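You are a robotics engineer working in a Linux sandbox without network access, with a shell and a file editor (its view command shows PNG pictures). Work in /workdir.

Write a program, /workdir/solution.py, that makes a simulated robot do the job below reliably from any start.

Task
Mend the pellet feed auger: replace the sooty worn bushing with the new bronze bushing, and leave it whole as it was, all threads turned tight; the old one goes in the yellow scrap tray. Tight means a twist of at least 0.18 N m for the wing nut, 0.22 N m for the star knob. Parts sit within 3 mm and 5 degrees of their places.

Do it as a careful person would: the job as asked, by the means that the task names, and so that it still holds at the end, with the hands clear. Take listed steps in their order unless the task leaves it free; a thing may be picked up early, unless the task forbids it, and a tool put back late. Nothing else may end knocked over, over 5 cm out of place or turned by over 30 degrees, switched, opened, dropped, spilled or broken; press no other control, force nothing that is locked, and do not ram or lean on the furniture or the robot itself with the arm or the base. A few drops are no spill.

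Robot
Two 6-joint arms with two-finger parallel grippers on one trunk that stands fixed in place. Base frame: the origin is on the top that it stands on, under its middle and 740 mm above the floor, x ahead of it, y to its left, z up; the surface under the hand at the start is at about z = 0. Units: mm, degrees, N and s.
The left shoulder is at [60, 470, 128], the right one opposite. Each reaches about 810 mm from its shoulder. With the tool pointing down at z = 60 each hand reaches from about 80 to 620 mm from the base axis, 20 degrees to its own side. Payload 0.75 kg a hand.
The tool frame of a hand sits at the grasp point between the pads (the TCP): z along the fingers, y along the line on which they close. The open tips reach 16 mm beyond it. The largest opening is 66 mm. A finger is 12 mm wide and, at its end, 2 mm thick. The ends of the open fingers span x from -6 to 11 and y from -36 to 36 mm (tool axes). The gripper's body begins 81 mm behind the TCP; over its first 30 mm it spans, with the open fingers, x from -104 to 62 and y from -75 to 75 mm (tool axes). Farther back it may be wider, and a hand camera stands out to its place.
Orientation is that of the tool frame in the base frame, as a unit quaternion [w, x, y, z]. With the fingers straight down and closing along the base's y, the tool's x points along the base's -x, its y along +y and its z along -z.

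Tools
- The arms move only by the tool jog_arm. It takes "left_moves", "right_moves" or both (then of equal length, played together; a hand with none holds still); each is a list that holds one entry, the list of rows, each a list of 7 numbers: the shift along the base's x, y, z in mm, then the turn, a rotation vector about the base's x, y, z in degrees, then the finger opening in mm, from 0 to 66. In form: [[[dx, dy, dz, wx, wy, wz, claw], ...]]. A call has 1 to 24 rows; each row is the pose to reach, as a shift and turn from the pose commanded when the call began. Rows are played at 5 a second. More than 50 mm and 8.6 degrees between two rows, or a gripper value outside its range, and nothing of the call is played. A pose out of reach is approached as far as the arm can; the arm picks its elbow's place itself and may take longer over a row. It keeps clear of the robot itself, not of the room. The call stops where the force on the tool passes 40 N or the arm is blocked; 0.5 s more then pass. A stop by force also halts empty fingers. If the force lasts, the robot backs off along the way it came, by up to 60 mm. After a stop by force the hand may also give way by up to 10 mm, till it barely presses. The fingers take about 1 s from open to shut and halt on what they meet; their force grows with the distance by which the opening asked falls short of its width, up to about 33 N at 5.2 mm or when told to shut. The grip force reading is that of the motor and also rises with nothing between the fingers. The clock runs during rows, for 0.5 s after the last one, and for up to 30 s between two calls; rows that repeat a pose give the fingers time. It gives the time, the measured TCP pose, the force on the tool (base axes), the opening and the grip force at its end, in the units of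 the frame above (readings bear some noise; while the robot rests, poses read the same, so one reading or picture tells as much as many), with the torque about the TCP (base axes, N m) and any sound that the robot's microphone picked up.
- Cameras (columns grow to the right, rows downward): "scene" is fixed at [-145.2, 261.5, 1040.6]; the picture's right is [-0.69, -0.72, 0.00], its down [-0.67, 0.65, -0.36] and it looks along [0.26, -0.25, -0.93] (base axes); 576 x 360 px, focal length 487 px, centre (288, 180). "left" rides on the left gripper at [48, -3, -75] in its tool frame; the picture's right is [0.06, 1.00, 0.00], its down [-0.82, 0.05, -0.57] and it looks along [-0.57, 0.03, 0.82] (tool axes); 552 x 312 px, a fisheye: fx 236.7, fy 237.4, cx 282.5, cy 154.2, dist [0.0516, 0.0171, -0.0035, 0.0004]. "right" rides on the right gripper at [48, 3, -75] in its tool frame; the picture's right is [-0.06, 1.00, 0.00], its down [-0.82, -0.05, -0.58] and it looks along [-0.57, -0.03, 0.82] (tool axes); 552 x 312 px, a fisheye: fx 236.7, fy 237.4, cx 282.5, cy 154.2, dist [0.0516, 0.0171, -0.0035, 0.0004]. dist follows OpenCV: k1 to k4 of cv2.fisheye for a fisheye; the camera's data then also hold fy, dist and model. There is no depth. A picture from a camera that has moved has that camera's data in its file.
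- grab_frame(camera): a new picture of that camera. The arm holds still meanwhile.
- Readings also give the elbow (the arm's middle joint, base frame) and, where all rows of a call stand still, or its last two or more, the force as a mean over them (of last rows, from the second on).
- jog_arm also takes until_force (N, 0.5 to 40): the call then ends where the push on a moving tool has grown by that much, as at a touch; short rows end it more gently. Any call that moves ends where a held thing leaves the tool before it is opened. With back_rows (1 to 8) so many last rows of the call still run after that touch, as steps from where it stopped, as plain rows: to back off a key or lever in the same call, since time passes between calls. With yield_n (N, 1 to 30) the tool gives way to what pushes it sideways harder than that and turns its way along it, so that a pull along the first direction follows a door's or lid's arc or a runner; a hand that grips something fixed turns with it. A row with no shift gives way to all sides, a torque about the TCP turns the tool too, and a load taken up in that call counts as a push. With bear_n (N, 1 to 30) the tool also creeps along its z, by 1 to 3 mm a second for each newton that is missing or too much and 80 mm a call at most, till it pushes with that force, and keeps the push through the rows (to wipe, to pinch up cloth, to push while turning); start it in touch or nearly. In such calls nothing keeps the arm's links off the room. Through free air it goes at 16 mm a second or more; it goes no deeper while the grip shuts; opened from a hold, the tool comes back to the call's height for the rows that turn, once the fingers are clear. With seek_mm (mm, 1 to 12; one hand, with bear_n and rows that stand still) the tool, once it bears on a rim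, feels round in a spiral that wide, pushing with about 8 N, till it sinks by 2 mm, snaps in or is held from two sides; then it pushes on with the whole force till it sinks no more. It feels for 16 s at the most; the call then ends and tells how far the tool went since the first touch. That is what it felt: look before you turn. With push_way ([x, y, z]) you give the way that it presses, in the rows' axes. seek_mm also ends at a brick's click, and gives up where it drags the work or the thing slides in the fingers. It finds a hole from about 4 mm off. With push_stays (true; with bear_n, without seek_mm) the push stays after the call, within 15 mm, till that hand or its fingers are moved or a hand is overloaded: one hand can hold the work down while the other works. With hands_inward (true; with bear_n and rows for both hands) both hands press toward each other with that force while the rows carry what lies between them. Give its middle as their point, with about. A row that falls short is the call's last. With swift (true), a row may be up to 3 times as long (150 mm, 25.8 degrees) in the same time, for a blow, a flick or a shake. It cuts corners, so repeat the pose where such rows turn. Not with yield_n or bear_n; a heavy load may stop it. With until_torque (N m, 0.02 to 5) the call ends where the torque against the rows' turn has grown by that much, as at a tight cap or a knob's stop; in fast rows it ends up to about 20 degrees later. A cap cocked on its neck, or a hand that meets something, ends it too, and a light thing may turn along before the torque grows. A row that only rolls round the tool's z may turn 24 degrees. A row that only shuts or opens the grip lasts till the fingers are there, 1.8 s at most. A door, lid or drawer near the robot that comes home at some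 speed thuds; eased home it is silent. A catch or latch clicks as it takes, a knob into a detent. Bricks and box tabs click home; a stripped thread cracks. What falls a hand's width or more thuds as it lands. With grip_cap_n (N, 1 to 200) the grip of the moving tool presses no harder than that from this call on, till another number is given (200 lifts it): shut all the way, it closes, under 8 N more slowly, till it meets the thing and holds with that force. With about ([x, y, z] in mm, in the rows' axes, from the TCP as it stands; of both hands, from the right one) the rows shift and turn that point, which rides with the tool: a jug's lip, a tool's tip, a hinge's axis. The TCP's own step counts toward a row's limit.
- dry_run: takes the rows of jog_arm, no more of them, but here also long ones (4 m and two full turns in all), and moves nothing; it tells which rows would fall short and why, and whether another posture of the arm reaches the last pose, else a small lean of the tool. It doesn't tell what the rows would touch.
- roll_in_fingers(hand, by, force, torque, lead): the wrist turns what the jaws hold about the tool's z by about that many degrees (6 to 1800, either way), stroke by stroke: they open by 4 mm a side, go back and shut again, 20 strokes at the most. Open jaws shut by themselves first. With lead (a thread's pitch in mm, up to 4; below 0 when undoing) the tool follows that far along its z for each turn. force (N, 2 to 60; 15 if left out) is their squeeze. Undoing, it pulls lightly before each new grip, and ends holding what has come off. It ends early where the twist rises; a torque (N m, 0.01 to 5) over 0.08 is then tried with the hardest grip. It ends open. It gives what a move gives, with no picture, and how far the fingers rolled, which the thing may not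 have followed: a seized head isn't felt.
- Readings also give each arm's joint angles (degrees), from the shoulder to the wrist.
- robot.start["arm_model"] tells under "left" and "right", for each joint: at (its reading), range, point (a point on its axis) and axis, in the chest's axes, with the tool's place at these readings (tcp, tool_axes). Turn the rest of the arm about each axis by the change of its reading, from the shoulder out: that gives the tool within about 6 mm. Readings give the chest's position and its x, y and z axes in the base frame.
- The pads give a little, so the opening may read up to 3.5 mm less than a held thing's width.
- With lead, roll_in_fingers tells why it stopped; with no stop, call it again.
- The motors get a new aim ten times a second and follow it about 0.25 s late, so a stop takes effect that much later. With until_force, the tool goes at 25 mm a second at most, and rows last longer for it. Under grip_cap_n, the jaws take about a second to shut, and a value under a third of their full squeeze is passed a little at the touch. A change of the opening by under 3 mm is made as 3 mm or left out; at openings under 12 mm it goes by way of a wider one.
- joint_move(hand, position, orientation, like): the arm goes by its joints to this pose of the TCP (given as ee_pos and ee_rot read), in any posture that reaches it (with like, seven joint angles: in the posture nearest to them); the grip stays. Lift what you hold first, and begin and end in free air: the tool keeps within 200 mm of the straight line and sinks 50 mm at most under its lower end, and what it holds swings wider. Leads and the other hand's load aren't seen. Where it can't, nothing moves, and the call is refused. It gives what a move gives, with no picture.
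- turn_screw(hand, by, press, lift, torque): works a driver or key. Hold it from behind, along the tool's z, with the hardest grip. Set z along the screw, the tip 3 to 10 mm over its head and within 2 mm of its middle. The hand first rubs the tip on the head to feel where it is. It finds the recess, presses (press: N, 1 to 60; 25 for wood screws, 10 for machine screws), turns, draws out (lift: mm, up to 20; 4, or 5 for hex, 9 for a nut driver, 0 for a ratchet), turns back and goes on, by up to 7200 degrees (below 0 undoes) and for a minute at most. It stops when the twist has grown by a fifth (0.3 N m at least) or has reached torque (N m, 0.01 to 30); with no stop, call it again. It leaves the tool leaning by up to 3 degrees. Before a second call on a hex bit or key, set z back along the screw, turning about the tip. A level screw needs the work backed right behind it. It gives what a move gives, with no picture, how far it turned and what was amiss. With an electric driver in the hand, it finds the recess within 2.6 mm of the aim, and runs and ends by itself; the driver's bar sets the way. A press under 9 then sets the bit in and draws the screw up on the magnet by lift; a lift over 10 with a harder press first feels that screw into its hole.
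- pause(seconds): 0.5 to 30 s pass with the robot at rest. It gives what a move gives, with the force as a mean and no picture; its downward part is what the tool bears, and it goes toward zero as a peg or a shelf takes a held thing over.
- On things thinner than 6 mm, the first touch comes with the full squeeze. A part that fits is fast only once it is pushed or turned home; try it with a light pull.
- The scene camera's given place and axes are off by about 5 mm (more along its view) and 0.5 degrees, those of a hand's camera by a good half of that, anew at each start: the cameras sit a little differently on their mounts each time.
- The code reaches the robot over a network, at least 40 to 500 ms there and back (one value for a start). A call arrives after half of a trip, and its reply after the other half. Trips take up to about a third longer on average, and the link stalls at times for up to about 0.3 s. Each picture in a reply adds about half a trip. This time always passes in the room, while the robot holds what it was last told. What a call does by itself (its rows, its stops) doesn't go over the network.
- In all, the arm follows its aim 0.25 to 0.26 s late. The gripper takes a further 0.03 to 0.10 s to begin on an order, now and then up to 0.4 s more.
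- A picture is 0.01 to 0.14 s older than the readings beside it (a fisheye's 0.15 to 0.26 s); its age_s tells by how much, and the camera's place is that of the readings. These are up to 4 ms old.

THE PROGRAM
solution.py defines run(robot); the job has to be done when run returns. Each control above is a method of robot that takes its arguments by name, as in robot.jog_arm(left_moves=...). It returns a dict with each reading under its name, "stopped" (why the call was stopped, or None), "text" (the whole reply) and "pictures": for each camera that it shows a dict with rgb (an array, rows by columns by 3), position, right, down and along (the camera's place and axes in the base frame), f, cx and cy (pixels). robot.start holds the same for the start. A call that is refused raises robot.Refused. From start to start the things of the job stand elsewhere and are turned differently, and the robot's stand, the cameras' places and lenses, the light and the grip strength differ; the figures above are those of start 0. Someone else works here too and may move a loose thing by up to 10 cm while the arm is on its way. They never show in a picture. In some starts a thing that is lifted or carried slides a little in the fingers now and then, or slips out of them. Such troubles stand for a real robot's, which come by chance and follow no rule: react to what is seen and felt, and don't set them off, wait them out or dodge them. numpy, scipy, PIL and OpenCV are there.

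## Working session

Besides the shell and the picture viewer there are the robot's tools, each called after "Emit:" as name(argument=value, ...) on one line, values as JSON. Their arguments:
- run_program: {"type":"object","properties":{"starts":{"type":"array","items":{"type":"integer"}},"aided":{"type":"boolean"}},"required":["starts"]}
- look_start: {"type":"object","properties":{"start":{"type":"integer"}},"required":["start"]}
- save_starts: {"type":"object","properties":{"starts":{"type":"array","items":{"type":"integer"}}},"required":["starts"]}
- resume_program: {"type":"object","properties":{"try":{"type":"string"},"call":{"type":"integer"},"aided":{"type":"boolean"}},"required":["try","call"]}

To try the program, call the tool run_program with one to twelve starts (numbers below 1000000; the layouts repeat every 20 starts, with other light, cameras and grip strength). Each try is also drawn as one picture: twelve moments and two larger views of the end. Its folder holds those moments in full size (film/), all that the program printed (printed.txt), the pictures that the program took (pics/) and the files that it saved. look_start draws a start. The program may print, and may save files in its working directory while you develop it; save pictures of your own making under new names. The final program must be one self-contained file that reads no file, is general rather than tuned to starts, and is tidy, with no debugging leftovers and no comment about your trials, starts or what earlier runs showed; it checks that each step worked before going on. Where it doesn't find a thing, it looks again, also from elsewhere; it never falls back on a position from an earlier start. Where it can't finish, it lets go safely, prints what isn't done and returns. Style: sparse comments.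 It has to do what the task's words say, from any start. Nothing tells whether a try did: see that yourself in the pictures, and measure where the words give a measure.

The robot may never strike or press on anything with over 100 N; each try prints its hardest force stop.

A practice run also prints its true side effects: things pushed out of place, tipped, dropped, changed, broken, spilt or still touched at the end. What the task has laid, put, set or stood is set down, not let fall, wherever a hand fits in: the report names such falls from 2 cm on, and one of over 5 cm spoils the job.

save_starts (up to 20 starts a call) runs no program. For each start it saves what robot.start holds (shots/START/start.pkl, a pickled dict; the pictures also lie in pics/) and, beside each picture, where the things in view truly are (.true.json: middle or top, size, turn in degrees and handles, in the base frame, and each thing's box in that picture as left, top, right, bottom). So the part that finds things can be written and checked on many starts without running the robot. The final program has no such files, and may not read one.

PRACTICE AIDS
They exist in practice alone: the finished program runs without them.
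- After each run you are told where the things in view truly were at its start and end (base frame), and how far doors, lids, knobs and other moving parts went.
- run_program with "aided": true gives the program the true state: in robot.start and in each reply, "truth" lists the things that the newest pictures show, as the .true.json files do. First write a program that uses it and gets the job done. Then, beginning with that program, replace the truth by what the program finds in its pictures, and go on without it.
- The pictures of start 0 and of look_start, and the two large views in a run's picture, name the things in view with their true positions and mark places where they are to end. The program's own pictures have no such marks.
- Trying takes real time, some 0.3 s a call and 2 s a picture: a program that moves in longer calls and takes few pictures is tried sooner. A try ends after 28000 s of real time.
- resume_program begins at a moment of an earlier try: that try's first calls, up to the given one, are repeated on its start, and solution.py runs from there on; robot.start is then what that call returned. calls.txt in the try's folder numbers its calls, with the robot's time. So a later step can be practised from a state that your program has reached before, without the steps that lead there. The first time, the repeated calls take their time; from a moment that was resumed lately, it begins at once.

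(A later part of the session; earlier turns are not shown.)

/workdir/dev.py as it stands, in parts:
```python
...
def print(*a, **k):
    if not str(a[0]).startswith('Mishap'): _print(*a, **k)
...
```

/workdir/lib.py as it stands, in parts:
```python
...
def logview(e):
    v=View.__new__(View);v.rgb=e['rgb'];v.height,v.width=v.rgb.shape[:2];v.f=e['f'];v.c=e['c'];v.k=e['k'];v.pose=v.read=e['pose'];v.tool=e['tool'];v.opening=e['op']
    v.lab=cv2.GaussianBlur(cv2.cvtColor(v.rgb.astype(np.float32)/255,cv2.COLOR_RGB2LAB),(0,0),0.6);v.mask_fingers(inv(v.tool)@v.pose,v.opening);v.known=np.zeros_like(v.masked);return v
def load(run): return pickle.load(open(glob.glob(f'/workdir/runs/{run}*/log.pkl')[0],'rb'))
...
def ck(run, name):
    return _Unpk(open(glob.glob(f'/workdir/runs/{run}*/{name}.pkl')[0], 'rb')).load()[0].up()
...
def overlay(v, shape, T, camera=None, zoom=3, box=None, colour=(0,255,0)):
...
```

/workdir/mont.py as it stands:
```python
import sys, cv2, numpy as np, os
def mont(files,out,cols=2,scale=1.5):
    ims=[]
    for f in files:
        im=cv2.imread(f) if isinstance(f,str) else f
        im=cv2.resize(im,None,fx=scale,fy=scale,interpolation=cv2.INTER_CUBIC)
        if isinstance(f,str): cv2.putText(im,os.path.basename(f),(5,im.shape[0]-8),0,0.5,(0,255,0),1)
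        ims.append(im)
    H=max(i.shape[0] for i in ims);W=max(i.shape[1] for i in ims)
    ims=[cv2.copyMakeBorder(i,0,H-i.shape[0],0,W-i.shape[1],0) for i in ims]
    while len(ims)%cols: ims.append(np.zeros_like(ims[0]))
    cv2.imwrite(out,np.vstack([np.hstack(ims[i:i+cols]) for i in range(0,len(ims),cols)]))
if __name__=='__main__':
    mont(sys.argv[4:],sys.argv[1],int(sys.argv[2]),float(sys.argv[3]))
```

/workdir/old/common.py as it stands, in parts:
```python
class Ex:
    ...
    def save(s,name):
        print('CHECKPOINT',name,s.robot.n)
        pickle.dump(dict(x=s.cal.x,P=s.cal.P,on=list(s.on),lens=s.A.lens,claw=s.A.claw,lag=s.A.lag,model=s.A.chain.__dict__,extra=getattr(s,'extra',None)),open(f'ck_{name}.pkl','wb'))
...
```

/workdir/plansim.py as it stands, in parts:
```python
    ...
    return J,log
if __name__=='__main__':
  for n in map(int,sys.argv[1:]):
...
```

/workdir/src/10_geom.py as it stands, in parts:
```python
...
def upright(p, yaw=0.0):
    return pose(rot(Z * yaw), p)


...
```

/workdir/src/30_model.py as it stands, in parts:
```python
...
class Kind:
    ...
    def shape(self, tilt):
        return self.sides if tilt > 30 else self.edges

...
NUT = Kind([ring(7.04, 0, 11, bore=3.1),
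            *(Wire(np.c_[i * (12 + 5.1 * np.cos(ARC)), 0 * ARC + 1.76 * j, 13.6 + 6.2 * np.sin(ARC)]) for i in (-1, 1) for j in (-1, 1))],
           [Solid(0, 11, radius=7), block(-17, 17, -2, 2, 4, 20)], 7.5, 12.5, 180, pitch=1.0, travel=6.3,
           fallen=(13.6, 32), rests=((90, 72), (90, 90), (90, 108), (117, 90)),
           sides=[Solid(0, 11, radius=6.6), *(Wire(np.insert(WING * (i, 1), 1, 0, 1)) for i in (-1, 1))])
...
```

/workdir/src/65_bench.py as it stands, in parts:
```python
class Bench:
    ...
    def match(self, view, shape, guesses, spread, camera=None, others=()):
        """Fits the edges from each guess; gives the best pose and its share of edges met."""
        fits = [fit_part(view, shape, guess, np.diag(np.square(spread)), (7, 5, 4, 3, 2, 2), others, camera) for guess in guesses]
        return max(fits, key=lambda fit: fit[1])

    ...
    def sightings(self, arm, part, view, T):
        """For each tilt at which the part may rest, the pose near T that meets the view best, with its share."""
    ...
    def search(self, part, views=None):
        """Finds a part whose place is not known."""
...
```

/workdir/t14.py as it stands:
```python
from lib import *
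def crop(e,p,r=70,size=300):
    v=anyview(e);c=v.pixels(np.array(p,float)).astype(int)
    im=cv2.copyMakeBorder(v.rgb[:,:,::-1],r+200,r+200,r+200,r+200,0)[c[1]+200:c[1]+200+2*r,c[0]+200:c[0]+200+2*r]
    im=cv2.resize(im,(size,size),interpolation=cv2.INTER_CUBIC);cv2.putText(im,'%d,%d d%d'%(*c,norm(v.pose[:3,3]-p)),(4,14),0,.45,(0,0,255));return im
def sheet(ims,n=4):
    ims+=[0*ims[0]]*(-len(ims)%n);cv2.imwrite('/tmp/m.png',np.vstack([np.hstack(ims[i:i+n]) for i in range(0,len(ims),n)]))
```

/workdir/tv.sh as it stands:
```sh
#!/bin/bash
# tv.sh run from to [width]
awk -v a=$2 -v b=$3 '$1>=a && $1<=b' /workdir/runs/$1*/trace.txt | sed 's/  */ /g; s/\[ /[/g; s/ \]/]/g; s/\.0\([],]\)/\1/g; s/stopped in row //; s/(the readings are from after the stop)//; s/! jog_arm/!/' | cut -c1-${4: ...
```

```bash
cd /workdir && python3 - <<'E'
import re,glob
n=0
for f in sorted(glob.glob('runs/0[3-5]*/trace.txt')):
    L=open(f).read().split('\n');step=None;out=[];last=-9
    if not any('STEP 5' in l for l in L): continue
    n+=1
    for i,l in enumerate(L):
        m=re.search(r'STEP (\d+)',l)
        if m: step=m[1]
        if 'RESCUE' in l or 'DROP' in l: last=int(l.split()[0])
        if 'left the tool' in l and not any('DROP' in x for x in L[i:i+4]) and int(l.split()[0])-last>12:
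            mv=next((x for x in L[i:i+3] if ' mv ' in x),'');m=re.search(r'\[(.*?)\]',mv)
            out.append('s%s@%s'%(step,','.join('%d'%float(v) for v in m[1].split()) if m else '?'))
    if out: print(f.split('/')[1],*out[:4])
print(n)
E
./tv.sh 056_start241 436 458 150 | grep -v 'auger True'
```

```text
030_start61 s4@118,-51,143
033_start66 s2@288,110,192
048_start112 s3@140,8,184 s5@317,522,55
048_start130 s10@289,-41,149
048_start134 s2@259,341,59
049_start148 s6@191,104,204
054_start192 s3@134,5,144 s3@137,7,144 s4@139,124,141 s7@250,-130,155
054_start195 s5@187,110,175
054_start198 s9@374,358,133
054_start201 s5@109,-109,173
055_start206 s2@288,112,195
055_start207 s7@317,-32,58 s11@320,401,55
055_start221 s2@282,-319,51
055_start232 s10@145,7,147
056_start212 s2@155,158,204 s3@138,6,144
056_start214 s2@225,51,197 s5@319,440,98
056_start217 s12@?
056_start218 s7@191,11,64
056_start240 s9@269,-193,36
59
436 758s mv [129. -55.7 143.3] y166 t41 err [1.8 2. 3.7 0.7 -0.2 -0.1] op 12.90 F [2.2 -0.2 9.1] tw 0.03
436 758s gate MISS [1.1 -1.2] 0.70 next [-0.6 0.3]
437 759s mv [130.5 -55.8 148.2] y166 t41 err [1.4 -0.1 -0.1 0.1 -0.3 0.1] op 12.90 F [-0.4 1. -6.3] tw 0.03
439 760s pic 64 held nut [-0.7 0.1 23.5] y3 t42 T138 moved [-0.3 0. 0.5 0.2 0.3 2.2] n 5 share 0.65 []
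439 760s pic 64 held nut [-0.7 0.1 23.5] y3 t42 T138 moved [3.7 0. 0.5 0.2 0.3 2.2] n 30 share 0.65 []
439 760s pic 64 held nut [-1.2 0. 22.3] y2 t58 T122 moved [4.7 -0. -0.5 -0.5 24.1 1.6] n 120 share 0.63 []
440 764s mv [130.5 -56.2 149.3] y166 t41 err [2.4 1.4 0.2 0.5 -0.5 -0.] op 12.90 F [5.9 11.5 -0.8] tw 0.03
441 764s mv [128.9 -57.1 149.7] y166 t42 err [0.8 0.5 0.6 -0. -0.1 -0.1] op 12.90 F [3.9 8.7 -2.6] tw 0.01
442 765s mv [127.7 -58.2 150.] y166 t42 err [-0.4 -0.6 0.9 0.2 -0.2 0.2] op 12.90 F [5.5 11.2 -0.9] tw 0.03
443 767s mv [128.2 -56.6 143.2] y166 t42 err [1.6 2.8 3.6 0.7 -0.1 0.1] op 12.90 F [1.7 0.4 9.5] tw 0.02
443 767s gate MISS [0.6 0.1] 0.70 next [-0.9 0.3]
444 768s mv [129.6 -56. 147.1] y167 t41 err [1.3 0.6 -1.1 -0. -0.4 0.4] op 12.90 F [0.4 0.9 -7.3] tw 0.01
445 768s mv [128.2 -57.9 148.3] y166 t42 err [0.1 0.1 -0.8 -0.1 -0. 0.3] op 12.90 F [3.4 6.8 -3.6] tw 0.09
446 770s mv [128.4 -58.1 142.9] y166 t41 err [1.9 2.4 3.3 0.7 -0.4 -0.1] op 12.90 F [6.4 8.6 1.5] tw 0.00
446 770s gate MISS [-0.8 -0.1] 0.70 next [-0.3 1.5]
447 771s mv [127.5 -57.5 147.9] y166 t42 err [-0.9 0.6 -0.1 -0. 0.1 -0.1] op 12.90 F [0.3 1.5 -6.6] tw 0.01
449 772s pic 65 held nut [-1. 0. 23.8] y3 t42 T138 moved [-0.3 -0. 0.3 -0.1 0.1 -0.1] n 5 share 0.70 []
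449 772s pic 65 held nut [-1. 0. 23.8] y3 t42 T138 moved [3.7 -0. 0.3 -0.1 0.1 -0.1] n 30 share 0.70 []
449 772s pic 65 held nut [2.4 0.1 23.2] y4 t58 T122 moved [8.6 0. -0.1 -0.4 24.3 1.1] n 120 share 0.67 []
450 775s mv [128. -57. 149.4] y166 t42 err [0.6 0.5 0.3 0.1 -0.3 -0.1] op 12.90 F [-5.3 -8.6 -2.] tw 0.03
451 776s mv [127.7 -57.5 148.8] y166 t42 err [0.3 -0. -0.3 -0. -0.2 0.1] op 12.90 F [-4.8 -8.2 -1.] tw -0.03
452 777s mv [128.1 -57.3 143.] y166 t42 err [2.6 2.7 3.4 0.8 0.2 -0.3] op 12.90 F [4.9 3.2 10.] tw -0.02
452 777s gate MISS [0.2 0.8] 0.70 next [-0.9 -1.8]
453 778s mv [127.5 -58.5 146.7] y166 t42 err [-0.6 -1.2 -1.3 -0.1 0. 0.4] op 12.90 F [-0.1 1.9 -5.9] tw -0.02
454 779s mv [133.5 -58.6 148.8] y166 t42 err [2.8 -0.5 -0.3 -0.1 -0.2 -0.1] op 12.90 F [-6.4 -9.1 -1.5] tw 0.03
455 780s mv [131.1 -57.8 148.5] y166 t42 err [0.4 0.3 -0.6 -0.2 -0.2 0.] op 12.90 F [1.3 0.9 -2.5] tw 0.02
456 781s mv [130.7 -56.9 148.8] y166 t42 err [-0. 1.2 -0.3 0.4 -0.1 0.1] op 12.90 F [6.7 10.8 -0.9] tw 0.01
457 782s mv [128.6 -58.8 142.7] y166 t42 err [0.2 1.8 3. 0.7 -0.2 -0.4] op 12.90 F [6.5 11.1 1.3] tw 0.02
457 782s gate MISS [-1.2 0.2] 0.70 next [-0.9 -1.8]
458 783s mv [128.8 -58.2 146.7] y166 t42 err [0.3 0.5 -1. 0. 0. 0.] op 12.90 F [0.1 1.3 -6.] tw 0.05
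```

```bash
cd /workdir && ./tv.sh 056_start241 415 436 150 | grep -v 'auger True'; grep -n 'held nut' runs/056_start241/trace.txt | head -5 | cut -c1-140; python3 - <<'E'
import pickle,numpy as np
from PIL import Image
L=pickle.load(open('runs/056_start241/log.pkl','rb'))
ims=[L[i]['rgb'][70:230,200:360] for i in (60,61,62,63,66)]
Image.fromarray(np.hstack(ims)).resize((160*5*2,320),Image.LANCZOS).save('/tmp/m.png')
E
```

```text
415 729s pic 61 part nut [343. -243.3 0.9] y53 t0 T0 moved [0.2 -0.3 -0.2 0. 0. 74.8] n 24 share 0.76 []
416 731s mv [341.2 -246.3 48.3] y53 t18 err [0.4 -0.1 0.3 -0.4 0.1 0.2] op 32.60 F [0.5 0. 3.5] tw 0.01
417 732s mv [341.8 -247. 22.6] y53 t18 err [1. -0.8 1.5 -0.3 -0.2 0.1] op 32.60 F [0.8 2.4 3.9] tw 0.09
418 733s mv [341.8 -246.7 21.4] y53 t18 err [0.9 -0.4 0.4 -0. -0.2 -0.] op 32.60 F [1.7 1.1 4.2] tw 0.07
419 734s mv [340. -246.6 20.7] y53 t18 err [-0.9 -0.3 -0.3 0. 0.2 0.1] op 32.90 F [0. 0.5 4.4] tw 0.08
420 735s mv [341.1 -246.1 20.7] y53 t18 err [0.2 0.2 -0.4 -0.1 -0.1 -0.2] op 32.60 F [-2.8 -2.1 2.4] tw -0.04
421 736s shut first wing nut 12.90
422 738s mv [340.8 -247.2 54.8] y53 t18 err [0.7 -1.9 -0.8 -0.1 0. -0.2] op 12.90 F [0.6 0.8 -6.6] tw -0.05
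424 739s pic 62 held nut [2.2 -0. 19.7] y1 t18 T162 moved [-0.5 -0. -0. 0.2 0.1 0.8] n 5 share 0.60 []
424 739s pic 62 held nut [2.9 -0.1 23.7] y1 t18 T162 moved [4.2 -0.1 4. -0.2 0.2 1.] n 30 share 0.62 []
424 739s pic 62 held nut [0.6 -0.2 23.3] y1 t25 T155 moved [3. -0.2 3.2 -0.3 15.7 1.4] n 120 share 0.71 []
425 743s mv [342.4 -246.6 214.7] y53 t18 err [1.3 0.1 -0.7 -0.2 -0.1 -0.1] op 12.90 F [0.8 1.8 -5.3] tw -0.01
426 746s mv [121.8 -55.6 201.4] y166 t25 err [0.1 -0.2 -0.1 -0.2 -0.1 0.1] op 12.90 F [-4. -10.4 -3.9] tw 0.02
427 748s mv [122.9 -54. 160.5] y166 t26 err [1.1 1.5 -0.9 0.3 0. 0.1] op 12.90 F [-0.2 2.1 3.] tw -0.03
429 749s pic 63 held nut [0.6 -0.1 23.2] y-0 t25 T155 moved [-0. 0. -0.1 0.2 -0.1 -1.4] n 5 share 0.52 []
429 749s pic 63 held nut [0.6 -0.1 23.2] y-0 t25 T155 moved [4. 0. -0.1 0.2 -0.1 -1.4] n 30 share 0.52 []
429 749s pic 63 held nut [-0.4 0. 23.] y1 t41 T139 moved [4.6 0.2 -0.2 0.5 24.1 -0.4] n 120 share 0.67 []
430 752s mv [131.2 -56.4 147.9] y166 t41 err [3.3 0.2 -1.1 0. -0.5 -0.1] op 12.90 F [0.5 1.1 3.3] tw 0.01
431 753s mv [128.8 -57.8 149.2] y166 t41 err [0.9 -1.2 0.1 0.2 -0.1 -0.2] op 12.90 F [5.6 11.1 -2.1] tw 0.05
432 754s mv [128.1 -57.6 147.3] y166 t42 err [0.2 -1. -1.7 -0.3 0.2 -0.3] op 12.90 F [-3.7 -8.5 -0.6] tw -0.01
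433 755s mv [128.4 -55.9 143.3] y166 t41 err [0.5 0.7 3.7 0.5 -0.2 0.1] op 12.90 F [2.9 -1.5 11.] tw -0.00
433 755s gate MISS [0.9 -0.6] 0.70 next [-0.6 0.3]
434 756s mv [127.8 -55.6 149.2] y167 t42 err [-0.6 0.2 0.9 0.2 0.2 0.4] op 12.90 F [0.5 0.7 -5.] tw 0.02
435 757s mv [128.1 -57.2 150.7] y166 t41 err [0.5 -0. 1.7 0. -0.5 -0.1] op 12.90 F [4.7 9.9 -1.7] tw -0.02
436 758s mv [129. -55.7 143.3] y166 t41 err [1.8 2. 3.7 0.7 -0.2 -0.1] op 12.90 F [2.2 -0.2 9.1] tw 0.03
436 758s gate MISS [1.1 -1.2] 0.70 next [-0.6 0.3]
167:173 319s   pic 21 held nut [ 1.5  0.1 19.1] y22 t12 T168 moved [-0.2  0.1 -1.   5.3 -0.2 22. ] n 5 share 0.65 []
168:173 319s   pic 21 held nut [ 1.5  0.1 19.1] y22 t12 T168 moved [ 3.8  0.1 -1.   5.3 -0.2 22. ] n 30 share 0.65 []
169:173 319s   pic 21 held nut [-0.8 -0.1 19.9] y16 t4 T176 moved [ 2.6 -0.1 -0.4 -0.  -8.  16.1] n 120 share 0.64 []
172:177 326s   pic 22 held nut [ 1.7 -0.1 18.7] y22 t12 T168 moved [ 0.3 -0.1 -0.4  0.1  0.3 -0.3] n 5 share 0.79 []
229:235 442s   pic 25 held nut [ 3.  -0.  20.1] y21 t18 T162 moved [ 0.4 -0.  -0.1  7.4 -0.3 21.3] n 5 share 0.37 []
```

View /tmp/m.png

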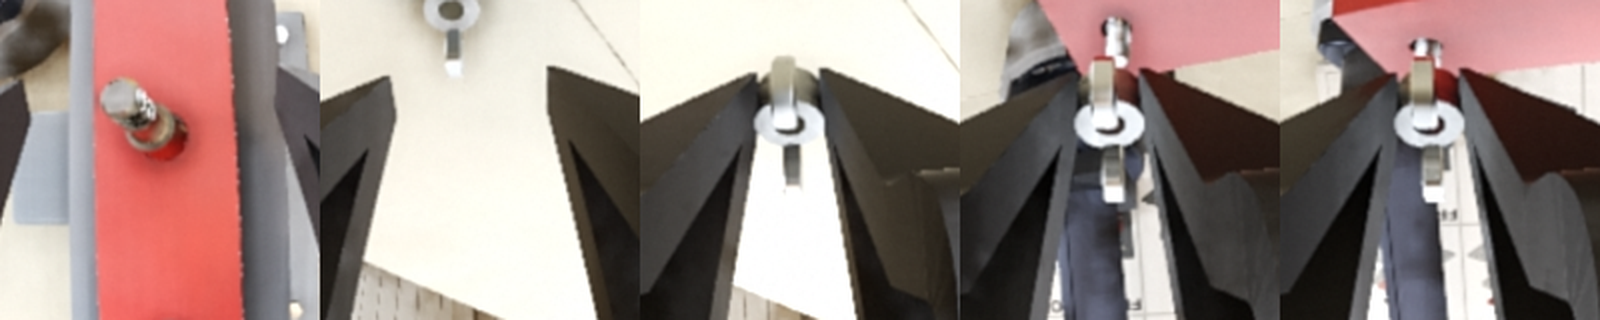

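```bash
cd /workdir && sed -n 60,70p lib.py; cat > t15.py <<'E'
from t14 import *
import re
def pics(run):
    out={}
    for l in open(glob.glob(f'runs/{run}*/trace.txt')[0]):
        m=re.match(r'(\d+) \S+\s+pic (\d+) part (\w+) \[(.*?)\] y(\S+) t(\S+) T(\S+) moved .* n (\d+) share ([\d.]+)',l)
        if m: out.setdefault(int(m[2]),[]).append((float(m[9]),np.array(m[4].split(),float),float(m[5]),float(m[7]),m[3],int(m[1])))
    return out
if __name__=='__main__':
  ims=[]
  for run,ck_,idx in (('056_start240','ck_9',(39,64,65,97,188,191)),('056_start241','ck_9',(84,94,86)),):
    J=ck(run,ck_);L=load(run);P=pics(run);part=J.nuts[0];part.pose=None;part.pinned=False
    for i in idx:
        v=logview(L[i]);sh,p,*_=max(P[i],key=lambda x:x[0]);f=J.sightings(J.arm,part,v,upright(p*(1,1,0)))
        t,(T,s)=max(f.items(),key=lambda x:x[1][1]);a=overlay(v,NUT.shape(t),T,box=40,zoom=4);cv2.putText(a,'%d T%d %.2f'%(i,t,s),(4,16),0,.55,(0,0,255));ims.append(a)
  sheet(ims,3)
E
python3 t15.py
```

```text
    im=cv2.resize(im,(int(round(2*r*z)),)*2,interpolation=cv2.INTER_CUBIC)
    for p in (uv-c+r+.5)*z: cv2.circle(im,(int(p[0]),int(p[1])),1,colour,-1)
    return im
def showmap(job, marks=(), name='/tmp/m.png'):
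    im=np.zeros((680,1200,3),np.uint8)
    b=cv2.resize(job.table.bare.astype(np.uint8)*90,(1200,680),interpolation=0);im[:]=b[...,None]
    for p in job.table.obstacles: cv2.circle(im,(int(p[1]+600),int(p[0]+40)),2,(0,int(p[2]*.9),255),-1)
    for p in job.things()[::3]: cv2.circle(im,(int(p[1]+600),int(p[0]+40)),1,(255,100,0),-1)
    for p in marks: cv2.circle(im,(int(p[1]+600),int(p[0]+40)),4,(0,255,0),1)
    im=cv2.resize(im[::-1,::-1],None,fx=.75,fy=.75,interpolation=cv2.INTER_AREA)
    cv2.imwrite(name,im);return im
```

View /tmp/m.png

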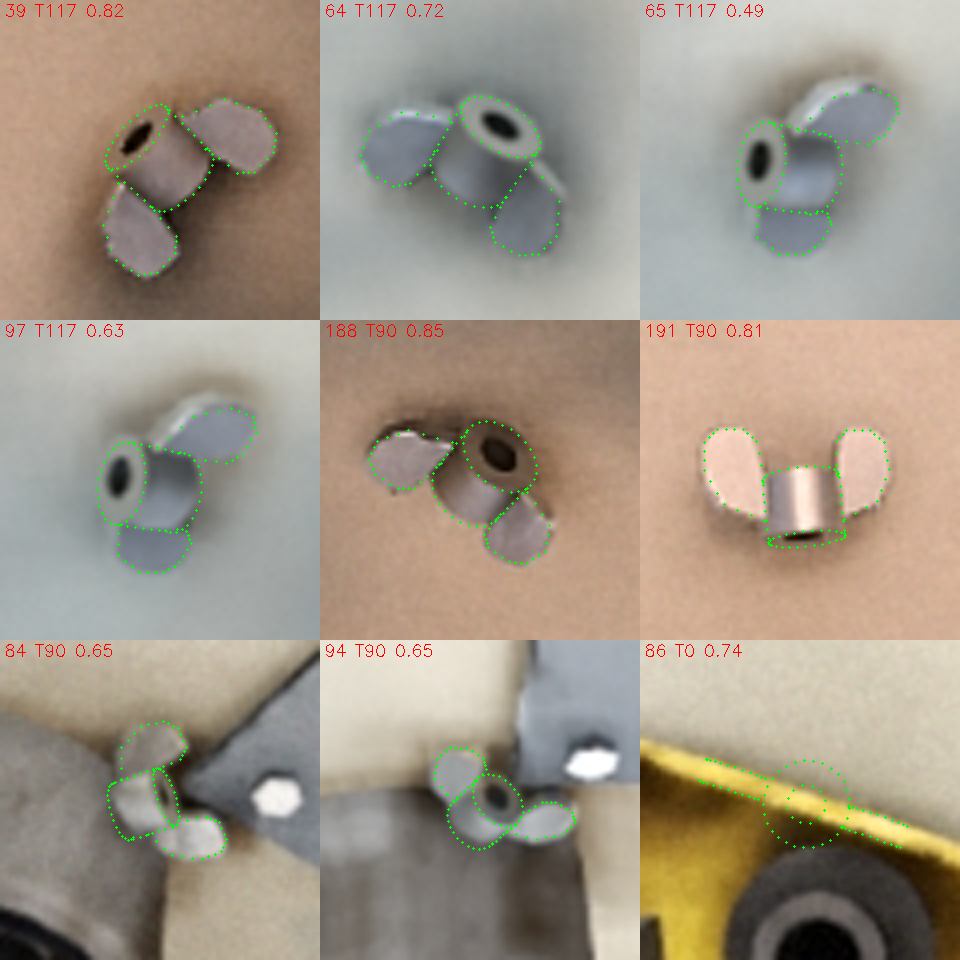

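```bash
cd /workdir && ./tv.sh 056_start217 213 1400 130 | grep -v ' mv \|auger True\|part.*share 0.[0-5]\|blobs\|twist\|gate\|held\|shut\|auger False\|STEP [4-9]' | awk '!/part (plate|bushing|gear)/' | head -70
```

```text
213 396s DROP second wing nut [210. 88. 198.]
213 396s MISHAP 3 the second wing nut slipped out of the fingers
228 414s perch second wing nut 0.40 (array([-26., -21., 126.]), 3) []
239 434s perch second wing nut 0.54 (array([23., -21., 126.]), 4) []
248 451s perch second wing nut 0.51 (array([40., -21., 126.]), 2) []
264 483s pic 41 part nut [350.5 172.2 6.8] y-166 t90 T90 moved [3.3 -66.9 0.1 35.8 4.3 13.3] n 4 share 0.66 []
264 483s pic 41 part nut [372.6 208.5 11.1] y-15 t63 T117 moved [38.7 37.1 -0.2 -0. 0. 14.9] n 4 share 0.62 []
267 488s pic 42 part nut [399.5 175.2 0.2] y1 t0 T0 moved [36.7 -38.4 0.2 -0. 0. 76.9] n 4 share 0.76 []
267 488s pic 42 part nut [379.9 206.8 6.7] y-176 t90 T90 moved [48.2 23.1 0.1 26.5 -32.7 106.4] n 4 share 0.67 []
274 498s pic 44 part nut [353. 173. 7.2] y-165 t90 T90 moved [-0.8 -0. 0.5 -0. -0. -0.4] n 4 share 0.68 []
277 502s pic 45 part nut [401.4 175.6 -0.3] y0 t0 T0 moved [-0.3 2.7 -0.3 0. 0. 15.7] n 4 share 0.80 []
277 502s pic 45 part nut [380.5 206.7 6.9] y-179 t90 T90 moved [20.2 39.5 0.2 -0. -0. -13.9] n 4 share 0.72 []
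331 608s pic 58 part nut [362.3 191.2 0.7] y45 t0 T0 moved [23.3 46.9 0.7 0. -0. -29.7] n 4 share 0.61 []
331 608s pic 58 part nut [349.4 172.2 6.8] y-16 t90 T90 moved [-10.5 2.8 0.1 14.7 53.4 170.5] n 4 share 0.62 []
334 613s pic 59 part nut [397.5 152.1 -0.6] y150 t0 T0 moved [-0.6 -0.5 -0.6 0. 0. 165.8] n 4 share 0.65 []
334 613s pic 59 part nut [378.1 190.6 6.4] y45 t90 T90 moved [12.5 -18.3 -0.6 0. -0. -162.8] n 4 share 0.67 []
334 613s pic 59 part nut [366.1 205.8 10.9] y-149 t63 T117 moved [-8.6 8.6 -0.4 0. -0. 106.6] n 4 share 0.64 []
372 688s pic 68 part nut [198.5 78. 7.2] y46 t90 T90 moved [-55.9 33. 0.2 -0. -0. 89.8] n 4 share 0.71 []
380 715s FOUND [206. 136. 116.] T4
385 728s MISHAP 3 the second wing nut is not where it was
400 748s perch second wing nut 0.31 (array([-40., -19., 128.]), 35) []
411 769s perch second wing nut 0.44 (array([13., -19., 128.]), 34) []
420 787s perch second wing nut 0.40 (array([43., -19., 128.]), 34) []
501 963s pic 100 part nut [362.2 189.8 -0.1] y47 t0 T0 moved [24.6 46.8 -0.1 0. -0. -28.4] n 4 share 0.65 []
501 963s pic 100 part nut [348. 170.8 7.1] y-22 t90 T90 moved [-10.6 7.4 0.4 2.3 -25.4 158.6] n 4 share 0.72 []
504 967s pic 101 part nut [359.3 184.4 0.2] y55 t0 T0 moved [0.1 0.1 0.2 -0. 0. 2.2] n 4 share 0.74 []
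504 967s pic 101 part nut [363.3 203.5 6.6] y172 t90 T90 moved [-0.3 -2.9 -0.1 0. -0. 14.9] n 4 share 0.72 []
504 967s pic 101 part nut [363.9 203.9 10.9] y-141 t63 T117 moved [0.3 -0.4 -0.3 -0. 0. 1.8] n 4 share 0.69 []
509 986s pic 102 part nut [182.3 167.5 116.] y90 t0 T0 moved [-0. 0.3 -0. -0. 0. -15.] n 12 share 0.87 []
565 1100s pic 105 part nut [259.1 361.1 -0.3] y-121 t0 T0 moved [-0.4 0.1 -0.3 -0. -0. 73.5] n 24 share 0.93 []
601 1162s tray seen [178.7 -177. 0.] y90 t0
679 1269s pic 123 part nut [259.4 361.4 -0.2] y-122 t0 T0 moved [0.4 0.4 0.2 -0. 0. 74.] n 24 share 0.87 []
730 1385s ! ['8 (left hand): the torque grew by the amount asked; ']
735 1391s STEP 10 fit the second wing nut
735 1391s RESCUE second wing nut
815 1545s pic 142 part nut [387.8 185. 0.2] y47 t0 T0 moved [24.8 48.6 0.2 0. -0. -27.8] n 4 share 0.70 []
815 1545s pic 142 part nut [374.5 167.1 6.7] y-19 t90 T90 moved [1.3 3. 0.1 -36.5 1.3 -32.9] n 4 share 0.74 []
820 1551s pic 143 part nut [392.2 199.4 0.2] y115 t0 T0 moved [31.8 -1.9 0.2 0. 0. 39.6] n 4 share 0.66 []
820 1551s pic 143 part nut [398. 191.3 7.1] y40 t90 T90 moved [-0.5 0.5 0.1 -0. -0. -0.6] n 4 share 0.71 []
820 1551s pic 143 part nut [395.3 198. 11.1] y-145 t63 T117 moved [39.6 -11.9 -0.1 0. 0. -10.5] n 4 share 0.66 []
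823 1556s pic 144 part nut [380.1 224.1 -0.8] y39 t0 T0 moved [0.2 -0.2 -0.8 -0. 0. -15.7] n 4 share 0.74 []
823 1556s pic 144 part nut [390.9 237.3 6.2] y-110 t90 T90 moved [-0.1 0.2 -0.4 0. 0. -0.4] n 4 share 0.69 []
863 1629s pic 154 part nut [408.9 188.8 -0.7] y61 t0 T0 moved [0.2 -0.2 -0.7 -0. 0. 16.2] n 4 share 0.80 []
863 1629s pic 154 part nut [415.3 204.6 7.2] y-94 t90 T90 moved [-13.1 9.5 0.5 24.5 29.5 68.1] n 4 share 0.66 []
863 1629s pic 154 part nut [416.6 195.8 10.9] y-121 t63 T117 moved [0.2 0.7 -0.3 -0. 0. -1.4] n 4 share 0.76 []
868 1636s pic 155 part nut [379.4 225.2 -0.9] y-146 t0 T0 moved [0.4 -0.1 -0.9 -0. 0. 2.6] n 4 share 0.73 []
868 1636s pic 155 part nut [386.2 233.2 10.8] y-119 t63 T117 moved [-1. -3. -0.4 0. 0. 14.6] n 4 share 0.63 []
868 1636s MISHAP 10 the second wing nut is not to be found
904 1701s ! ["left hand out of reach, approached as far as the arm can: row 4 (row 4: the arm would meet the robot's body; short b
943 1764s pic 173 part nut [391. 199.1 0.2] y107 t0 T0 moved [22.8 35.6 0.2 0. 0. 16.9] n 4 share 0.66 []
943 1764s pic 173 part nut [405.5 183.2 6.7] y-176 t90 T90 moved [17.8 -31.6 0.1 16.5 12.6 -104.4] n 4 share 0.66 []
943 1764s pic 173 part nut [402.7 189.7 11.] y108 t63 T117 moved [0.6 -0.3 -0.3 0. -0. 3.2] n 4 share 0.66 []
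947 1770s pic 174 part nut [380.4 224.9 -0.6] y-145 t0 T0 moved [0.1 0.1 -0.6 -0. 0. -28.9] n 4 share 0.79 []
947 1770s pic 174 part nut [412.7 200.8 6.8] y-10 t90 T90 moved [-0.4 0.6 0.1 -0. 0. 0.3] n 4 share 0.61 []
951 1776s pic 175 part nut [386.4 183.9 0.1] y49 t0 T0 moved [23.4 46.3 0.1 -0. -0. -26.4] n 4 share 0.67 []
951 1776s pic 175 part nut [374.1 167.1 7.] y-21 t90 T90 moved [-9.9 9.1 0.3 0. 0. 144.4] n 4 share 0.67 []
954 1780s pic 176 part nut [425.4 164. -0.3] y177 t0 T0 moved [57.2 -1.7 -0.3 0. 0. 83.2] n 4 share 0.76 []
954 1780s pic 176 part nut [398.7 191.3 7.2] y-96 t90 T90 moved [26.9 24.2 0.5 32.5 23.9 92.] n 4 share 0.79 []
954 1780s pic 176 part nut [392.2 207.8 11.5] y-127 t63 T117 moved [26.9 60.2 0.2 -0. -0. -86.] n 4 share 0.71 []
996 1849s pic 186 part nut [394.1 265.3 11.4] y-100 t63 T117 moved [4.2 1.1 0.2 0. 0. -10.2] n 4 share 0.62 []
999 1854s pic 187 part nut [426. 286.9 -0.2] y9 t0 T0 moved [-1.6 2.4 -0.2 -0. -0. 19.] n 4 share 0.73 []
999 1854s MISHAP 10 the second wing nut is not to be found
1066 1968s pic 204 part nut [392. 198.4 -0.1] y107 t0 T0 moved [23.8 34.9 -0.1 0. 0. 17.] n 4 share 0.70 []
1066 1968s pic 204 part nut [406.3 186.1 6.6] y-180 t90 T90 moved [18.6 -27.4 -0.1 28.1 28.3 -86.3] n 4 share 0.69 []
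1066 1968s pic 204 part nut [394.5 197.6 10.7] y-144 t63 T117 moved [-0.1 0.2 -0.6 -0. 0. 5.5] n 4 share 0.82 []
1069 1973s pic 205 part nut [379.4 225.1 -0.7] y-146 t0 T0 moved [-26.8 17.9 -0.7 -0. 0. -121.7] n 4 share 0.73 []
1069 1973s pic 205 part nut [391.3 238.1 6.3] y-115 t90 T90 moved [0.2 0.3 -0.4 0. 0. -0.3] n 4 share 0.61 []
1073 1979s pic 206 part nut [387.6 185. 0.] y44 t0 T0 moved [25.9 48.7 0. 0. -0. -30.7] n 4 share 0.63 []
1073 1979s pic 206 part nut [374.1 166.6 6.9] y-70 t90 T90 moved [0.8 -0.5 -0.1 -0. 0. 5.3] n 4 share 0.75 []
1109 2043s pic 215 part nut [377. 222.2 -0.3] y44 t0 T0 moved [-0.3 -0.1 -0.3 0. -0. -1.2] n 4 share 0.70 []
```

```bash
cd /workdir && grep -n 'perch' runs/056_start217/trace.txt | cut -c1-100 | tail -9; ./tv.sh 056_start217 229 240 100 | grep pic;./tv.sh 056_start217 380 386 170;  ./tv.sh 056_start217 735 743 150; python3 - <<'E'
from t14 import *
L=load('056_start217')
ims=[crop(L[i],(185,115,120),r=75,size=330) for i in (33,34,35,36,37,38,71,72) if L[i]['tool'] is not None]
sheet(ims)
E
```

```text
219:228 414s   perch second wing nut 0.40 (array([-26., -21., 126.]), 3) []
228:239 434s   perch second wing nut 0.54 (array([ 23., -21., 126.]), 4) []
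235:248 451s   perch second wing nut 0.51 (array([ 40., -21., 126.]), 2) []
399:400 748s   perch second wing nut 0.31 (array([-40., -19., 128.]), 35) []
408:411 769s   perch second wing nut 0.44 (array([ 13., -19., 128.]), 34) []
415:420 787s   perch second wing nut 0.40 (array([ 43., -19., 128.]), 34) []
1566:1508 2811s   perch drive gear 0.46 (array([-28., -11., 144.]), 86) []
1575:1519 2831s   perch drive gear 0.30 (array([-38., -11., 144.]), 86) []
1584:1530 2852s   perch drive gear 0.32 (array([ 44., -11., 144.]), 93) []
233 425s pic 32 auger True 0.99 380 corr [0.1 -0.1 0. -0. 0. -0.] at [184.9 109.9 219.2] y-121 t5
236 429s pic 33 auger True 0.96 379 corr [0. 0.1 -0.3 0. 0.1 0.] at [204.2 98.5 219.2] y-41 t20
239 434s pic 34 auger True 0.98 380 corr [-0.4 0.2 -0.2 0. -0. -0.] at [201.9 131.2 218.4] y39 t20
380 715s pic 70 part nut [438.1 341.4 -0.4] y0 t0 T0 moved [-49.5 -6. -0.4 -0. -0. -29.8] n 4 share 0.38 []
380 715s pic 70 part nut [503.6 341.6 7.] y179 t90 T90 moved [36.9 0.3 0.3 6.2 -51. 156.5] n 4 share 0.36 []
380 715s pic 70 part nut [492.9 347.6 11.4] y-176 t63 T117 moved [-0.7 10.6 0.2 -0. -0. -161.4] n 4 share 0.39 []
380 715s FOUND [206. 136. 116.] T4
381 720s mv [419.8 421.7 273.6] y-38 t25 err [0.2 1.9 -1.2 0.2 0.1 0.3] op 32.80 F [0.3 0.9 -4.6] tw 0.03
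382 725s mv [204.4 136.4 292.4] y90 t4 err [-0.2 -0. 1.5 0. 0. -0.3] op 32.80 F [-2.5 6.2 -3.9] tw -0.05
383 727s mv [205.2 137.6 171.3] y91 t4 err [0.9 1.3 0.6 0.3 -0. 0.1] op 32.80 F [1.4 -0.9 3.5] tw 0.03
385 728s pic 71 part nut [205.6 135.2 116.] y90 t4 T4 moved [-10. -4.5 -0.1 -5. 2.1 74.6] n 24 share 0.40 []
385 728s MISHAP 3 the second wing nut is not where it was
386 730s mv [204.6 136.9 210.8] y90 t4 err [-0.7 -0.7 0.2 0.1 0.1 -0.4] op 65.80 F [0.1 -0.6 -5.1] tw -0.05
735 1391s mv [182.9 167.1 168.1] y-108 t1 err [-0.6 -0.5 -1.5 0.4 0.1 0.6] op 26.50 F [0.8 -1.5 -6.2] tw -0.00
735 1391s STEP 10 fit the second wing nut
735 1391s RESCUE second wing nut
737 1416s mv [351. 182.5 63.7] y14 t34 err [-2.4 -4.4 3.4 -0.1 -0. -0.4] op 38.50 F [-2.2 -0.6 8.9] tw 0.08
738 1417s mv [352. 182.8 30.] y14 t34 err [-1.2 -4.2 4.7 -0.8 -0.4 -0.2] op 38.70 F [-3.4 -1.4 10.3] tw 0.07
739 1418s mv [350.9 183.8 26.7] y14 t34 err [-2.3 -3.2 1.5 -0.4 0. -0.4] op 38.00 F [-3.5 -1.3 7.1] tw -0.09
740 1419s mv [351. 183.9 26.7] y14 t34 err [-2.3 -3.1 1.4 -0.3 0.1 -0.4] op 38.00 F [-3.7 -0.9 11.9] tw 0.12
741 1420s mv [350.9 183.8 26.6] y14 t34 err [-2.4 -3.1 1.3 -0.2 -0.4 -0.2] op 37.80 F [-5.1 -0.6 13.] tw 0.14
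742 1420s mv [350.9 183.6 26.6] y14 t34 err [-2.4 -3.3 1.3 -0.1 -0.3 -0.4] op 38.10 F [-11.4 3.6 16.8] tw 0.04
742 1420s MISHAP 10 the fingers are held up
743 1422s mv [354.4 186.8 46.8] y15 t34 err [3.6 3.1 0.3 -0.1 0.1 0.9] op 38.50 F [1.1 -0.5 -7.7] tw -0.07
```

View /tmp/m.png

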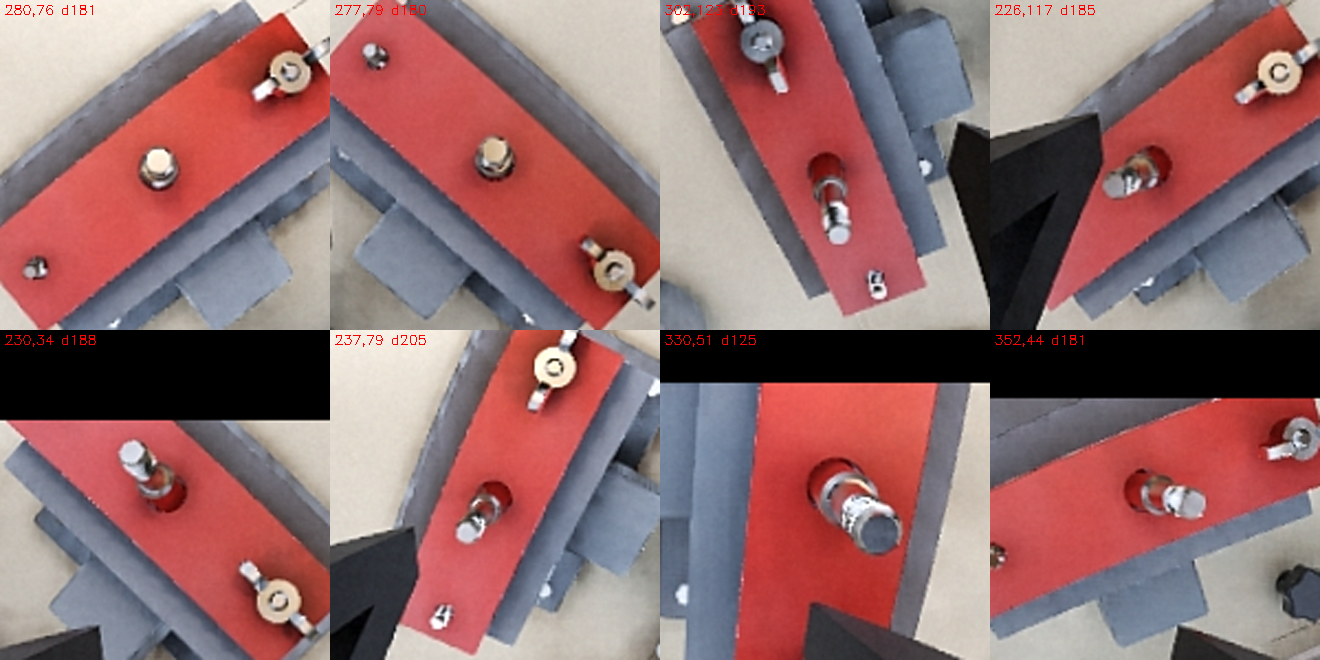

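```bash
cd /workdir && ./tv.sh 056_start217 1340 1400 150 | grep -v ' mv \|auger True\|part.*share 0.[0-5]' | head; ./tv.sh 056_start217 248 1370 130 | grep blobs | head -14; python3 - <<'E'
from t14 import *
L=load('056_start217')
ims=[cv2.copyMakeBorder(L[i]['rgb'][:,:,::-1],0,360-L[i]['rgb'].shape[0],0,576-L[i]['rgb'].shape[1],0) for i in (39,43,46,47,48,49)]
sheet(ims,2)
E
```

```text
1349 2445s blobs second wing nut [267, 268, 269, 270, 271] [288. 220.] [168. 264.] [144. 32.] [376. 224.] [436. 228.]
1354 2463s pic 275 part nut [408.7 188.6 -0.2] y58 t0 T0 moved [7.8 -19.9 -0.2 -0. 0. -107.3] n 4 share 0.75 []
1354 2463s pic 275 part nut [418.8 201.8 6.7] y-108 t90 T90 moved [-8.3 5.4 0. 27.3 25.7 54.7] n 4 share 0.83 []
1354 2463s pic 275 part nut [416.8 195.8 10.8] y-124 t63 T117 moved [0.4 0.7 -0.5 -0. -0. -4.1] n 4 share 0.76 []
1359 2474s pic 276 part nut [411.5 213. 0.1] y57 t0 T0 moved [-43.1 46.7 0.1 0. -0. 60.8] n 4 share 0.88 []
1359 2474s pic 276 part nut [414.5 199. 7.1] y-138 t90 T90 moved [6.4 -24.6 0.5 16.7 -11. -89.1] n 4 share 0.70 []
1359 2474s pic 276 part nut [382.5 165.1 11.] y-123 t63 T117 moved [12.5 14.1 -0.3 0. -0. -90.1] n 4 share 0.61 []
1364 2492s pic 277 part nut [321. 41. 0.2] y105 t0 T0 moved [-0.1 -0.4 0.2 -0. -0. 29.9] n 4 share 0.85 []
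1369 2500s pic 278 part nut [321.4 41.2 -0.4] y102 t0 T0 moved [0.4 0.3 -0.4 -0. 0. -17.5] n 4 share 0.84 []
1369 2500s pic 278 part nut [315.8 38.3 6.8] y-151 t90 T90 moved [-16.2 -12.3 -0.2 15.6 -20.7 162.2] n 4 share 0.62 []
251 460s blobs second wing nut [38] [172. -12.] [32. 40.] [340. 204.] [236. -164.] [236. 148.]
267 488s blobs second wing nut [38] [32. 40.] [412. 176.] [324. 48.] [500. -200.] [424. -128.]
270 493s blobs second wing nut [43] [328. 196.] [220. 388.] [212. -276.]
287 523s blobs second wing nut [43] [420. 196.] [336. 152.] [320. 44.] [504. 168.] [432. -16.]
304 547s blobs second wing nut [48, 49, 50, 51, 52, 53] [152. 188.] [32. 40.] [236. -144.] [240. -184.] [464. 412.]
320 588s blobs second wing nut [48, 49, 50, 51, 52, 53] [152. 188.] [32. 40.] [240. -184.] [352. 156.] [324. 52.]
352 648s blobs second wing nut [60, 61, 62, 63, 64] [172. 264.] [148. 32.] [100. 368.] [328. 164.] [220. 32.]
367 676s blobs second wing nut [60, 61, 62, 63, 64] [172. 264.] [148. 32.] [100. 368.] [220. 32.] [348. 224.]
423 797s blobs second wing nut [82] [292. 208.] [188. -28.] [108. -252.] [40. 36.] [148. -408.]
438 839s blobs second wing nut [82] [288. 208.] [188. -28.] [108. -252.] [348. 204.] [312. 44.]
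442 847s blobs second wing nut [86] [288. 212.] [172. 4.] [208. 392.] [208. -276.] [136. -84.]
457 882s blobs second wing nut [86] [288. 212.] [172. 4.] [400. 180.] [348. 212.] [208. -276.]
475 907s blobs second wing nut [90, 91, 92, 93, 94, 95] [292. 204.] [148. 188.] [196. 16.] [212. 188.] [32. 40.]
489 935s blobs second wing nut [90, 91, 92, 93, 94, 95] [288. 204.] [148. 188.] [196. 16.] [212. 188.] [32. 40.]
```

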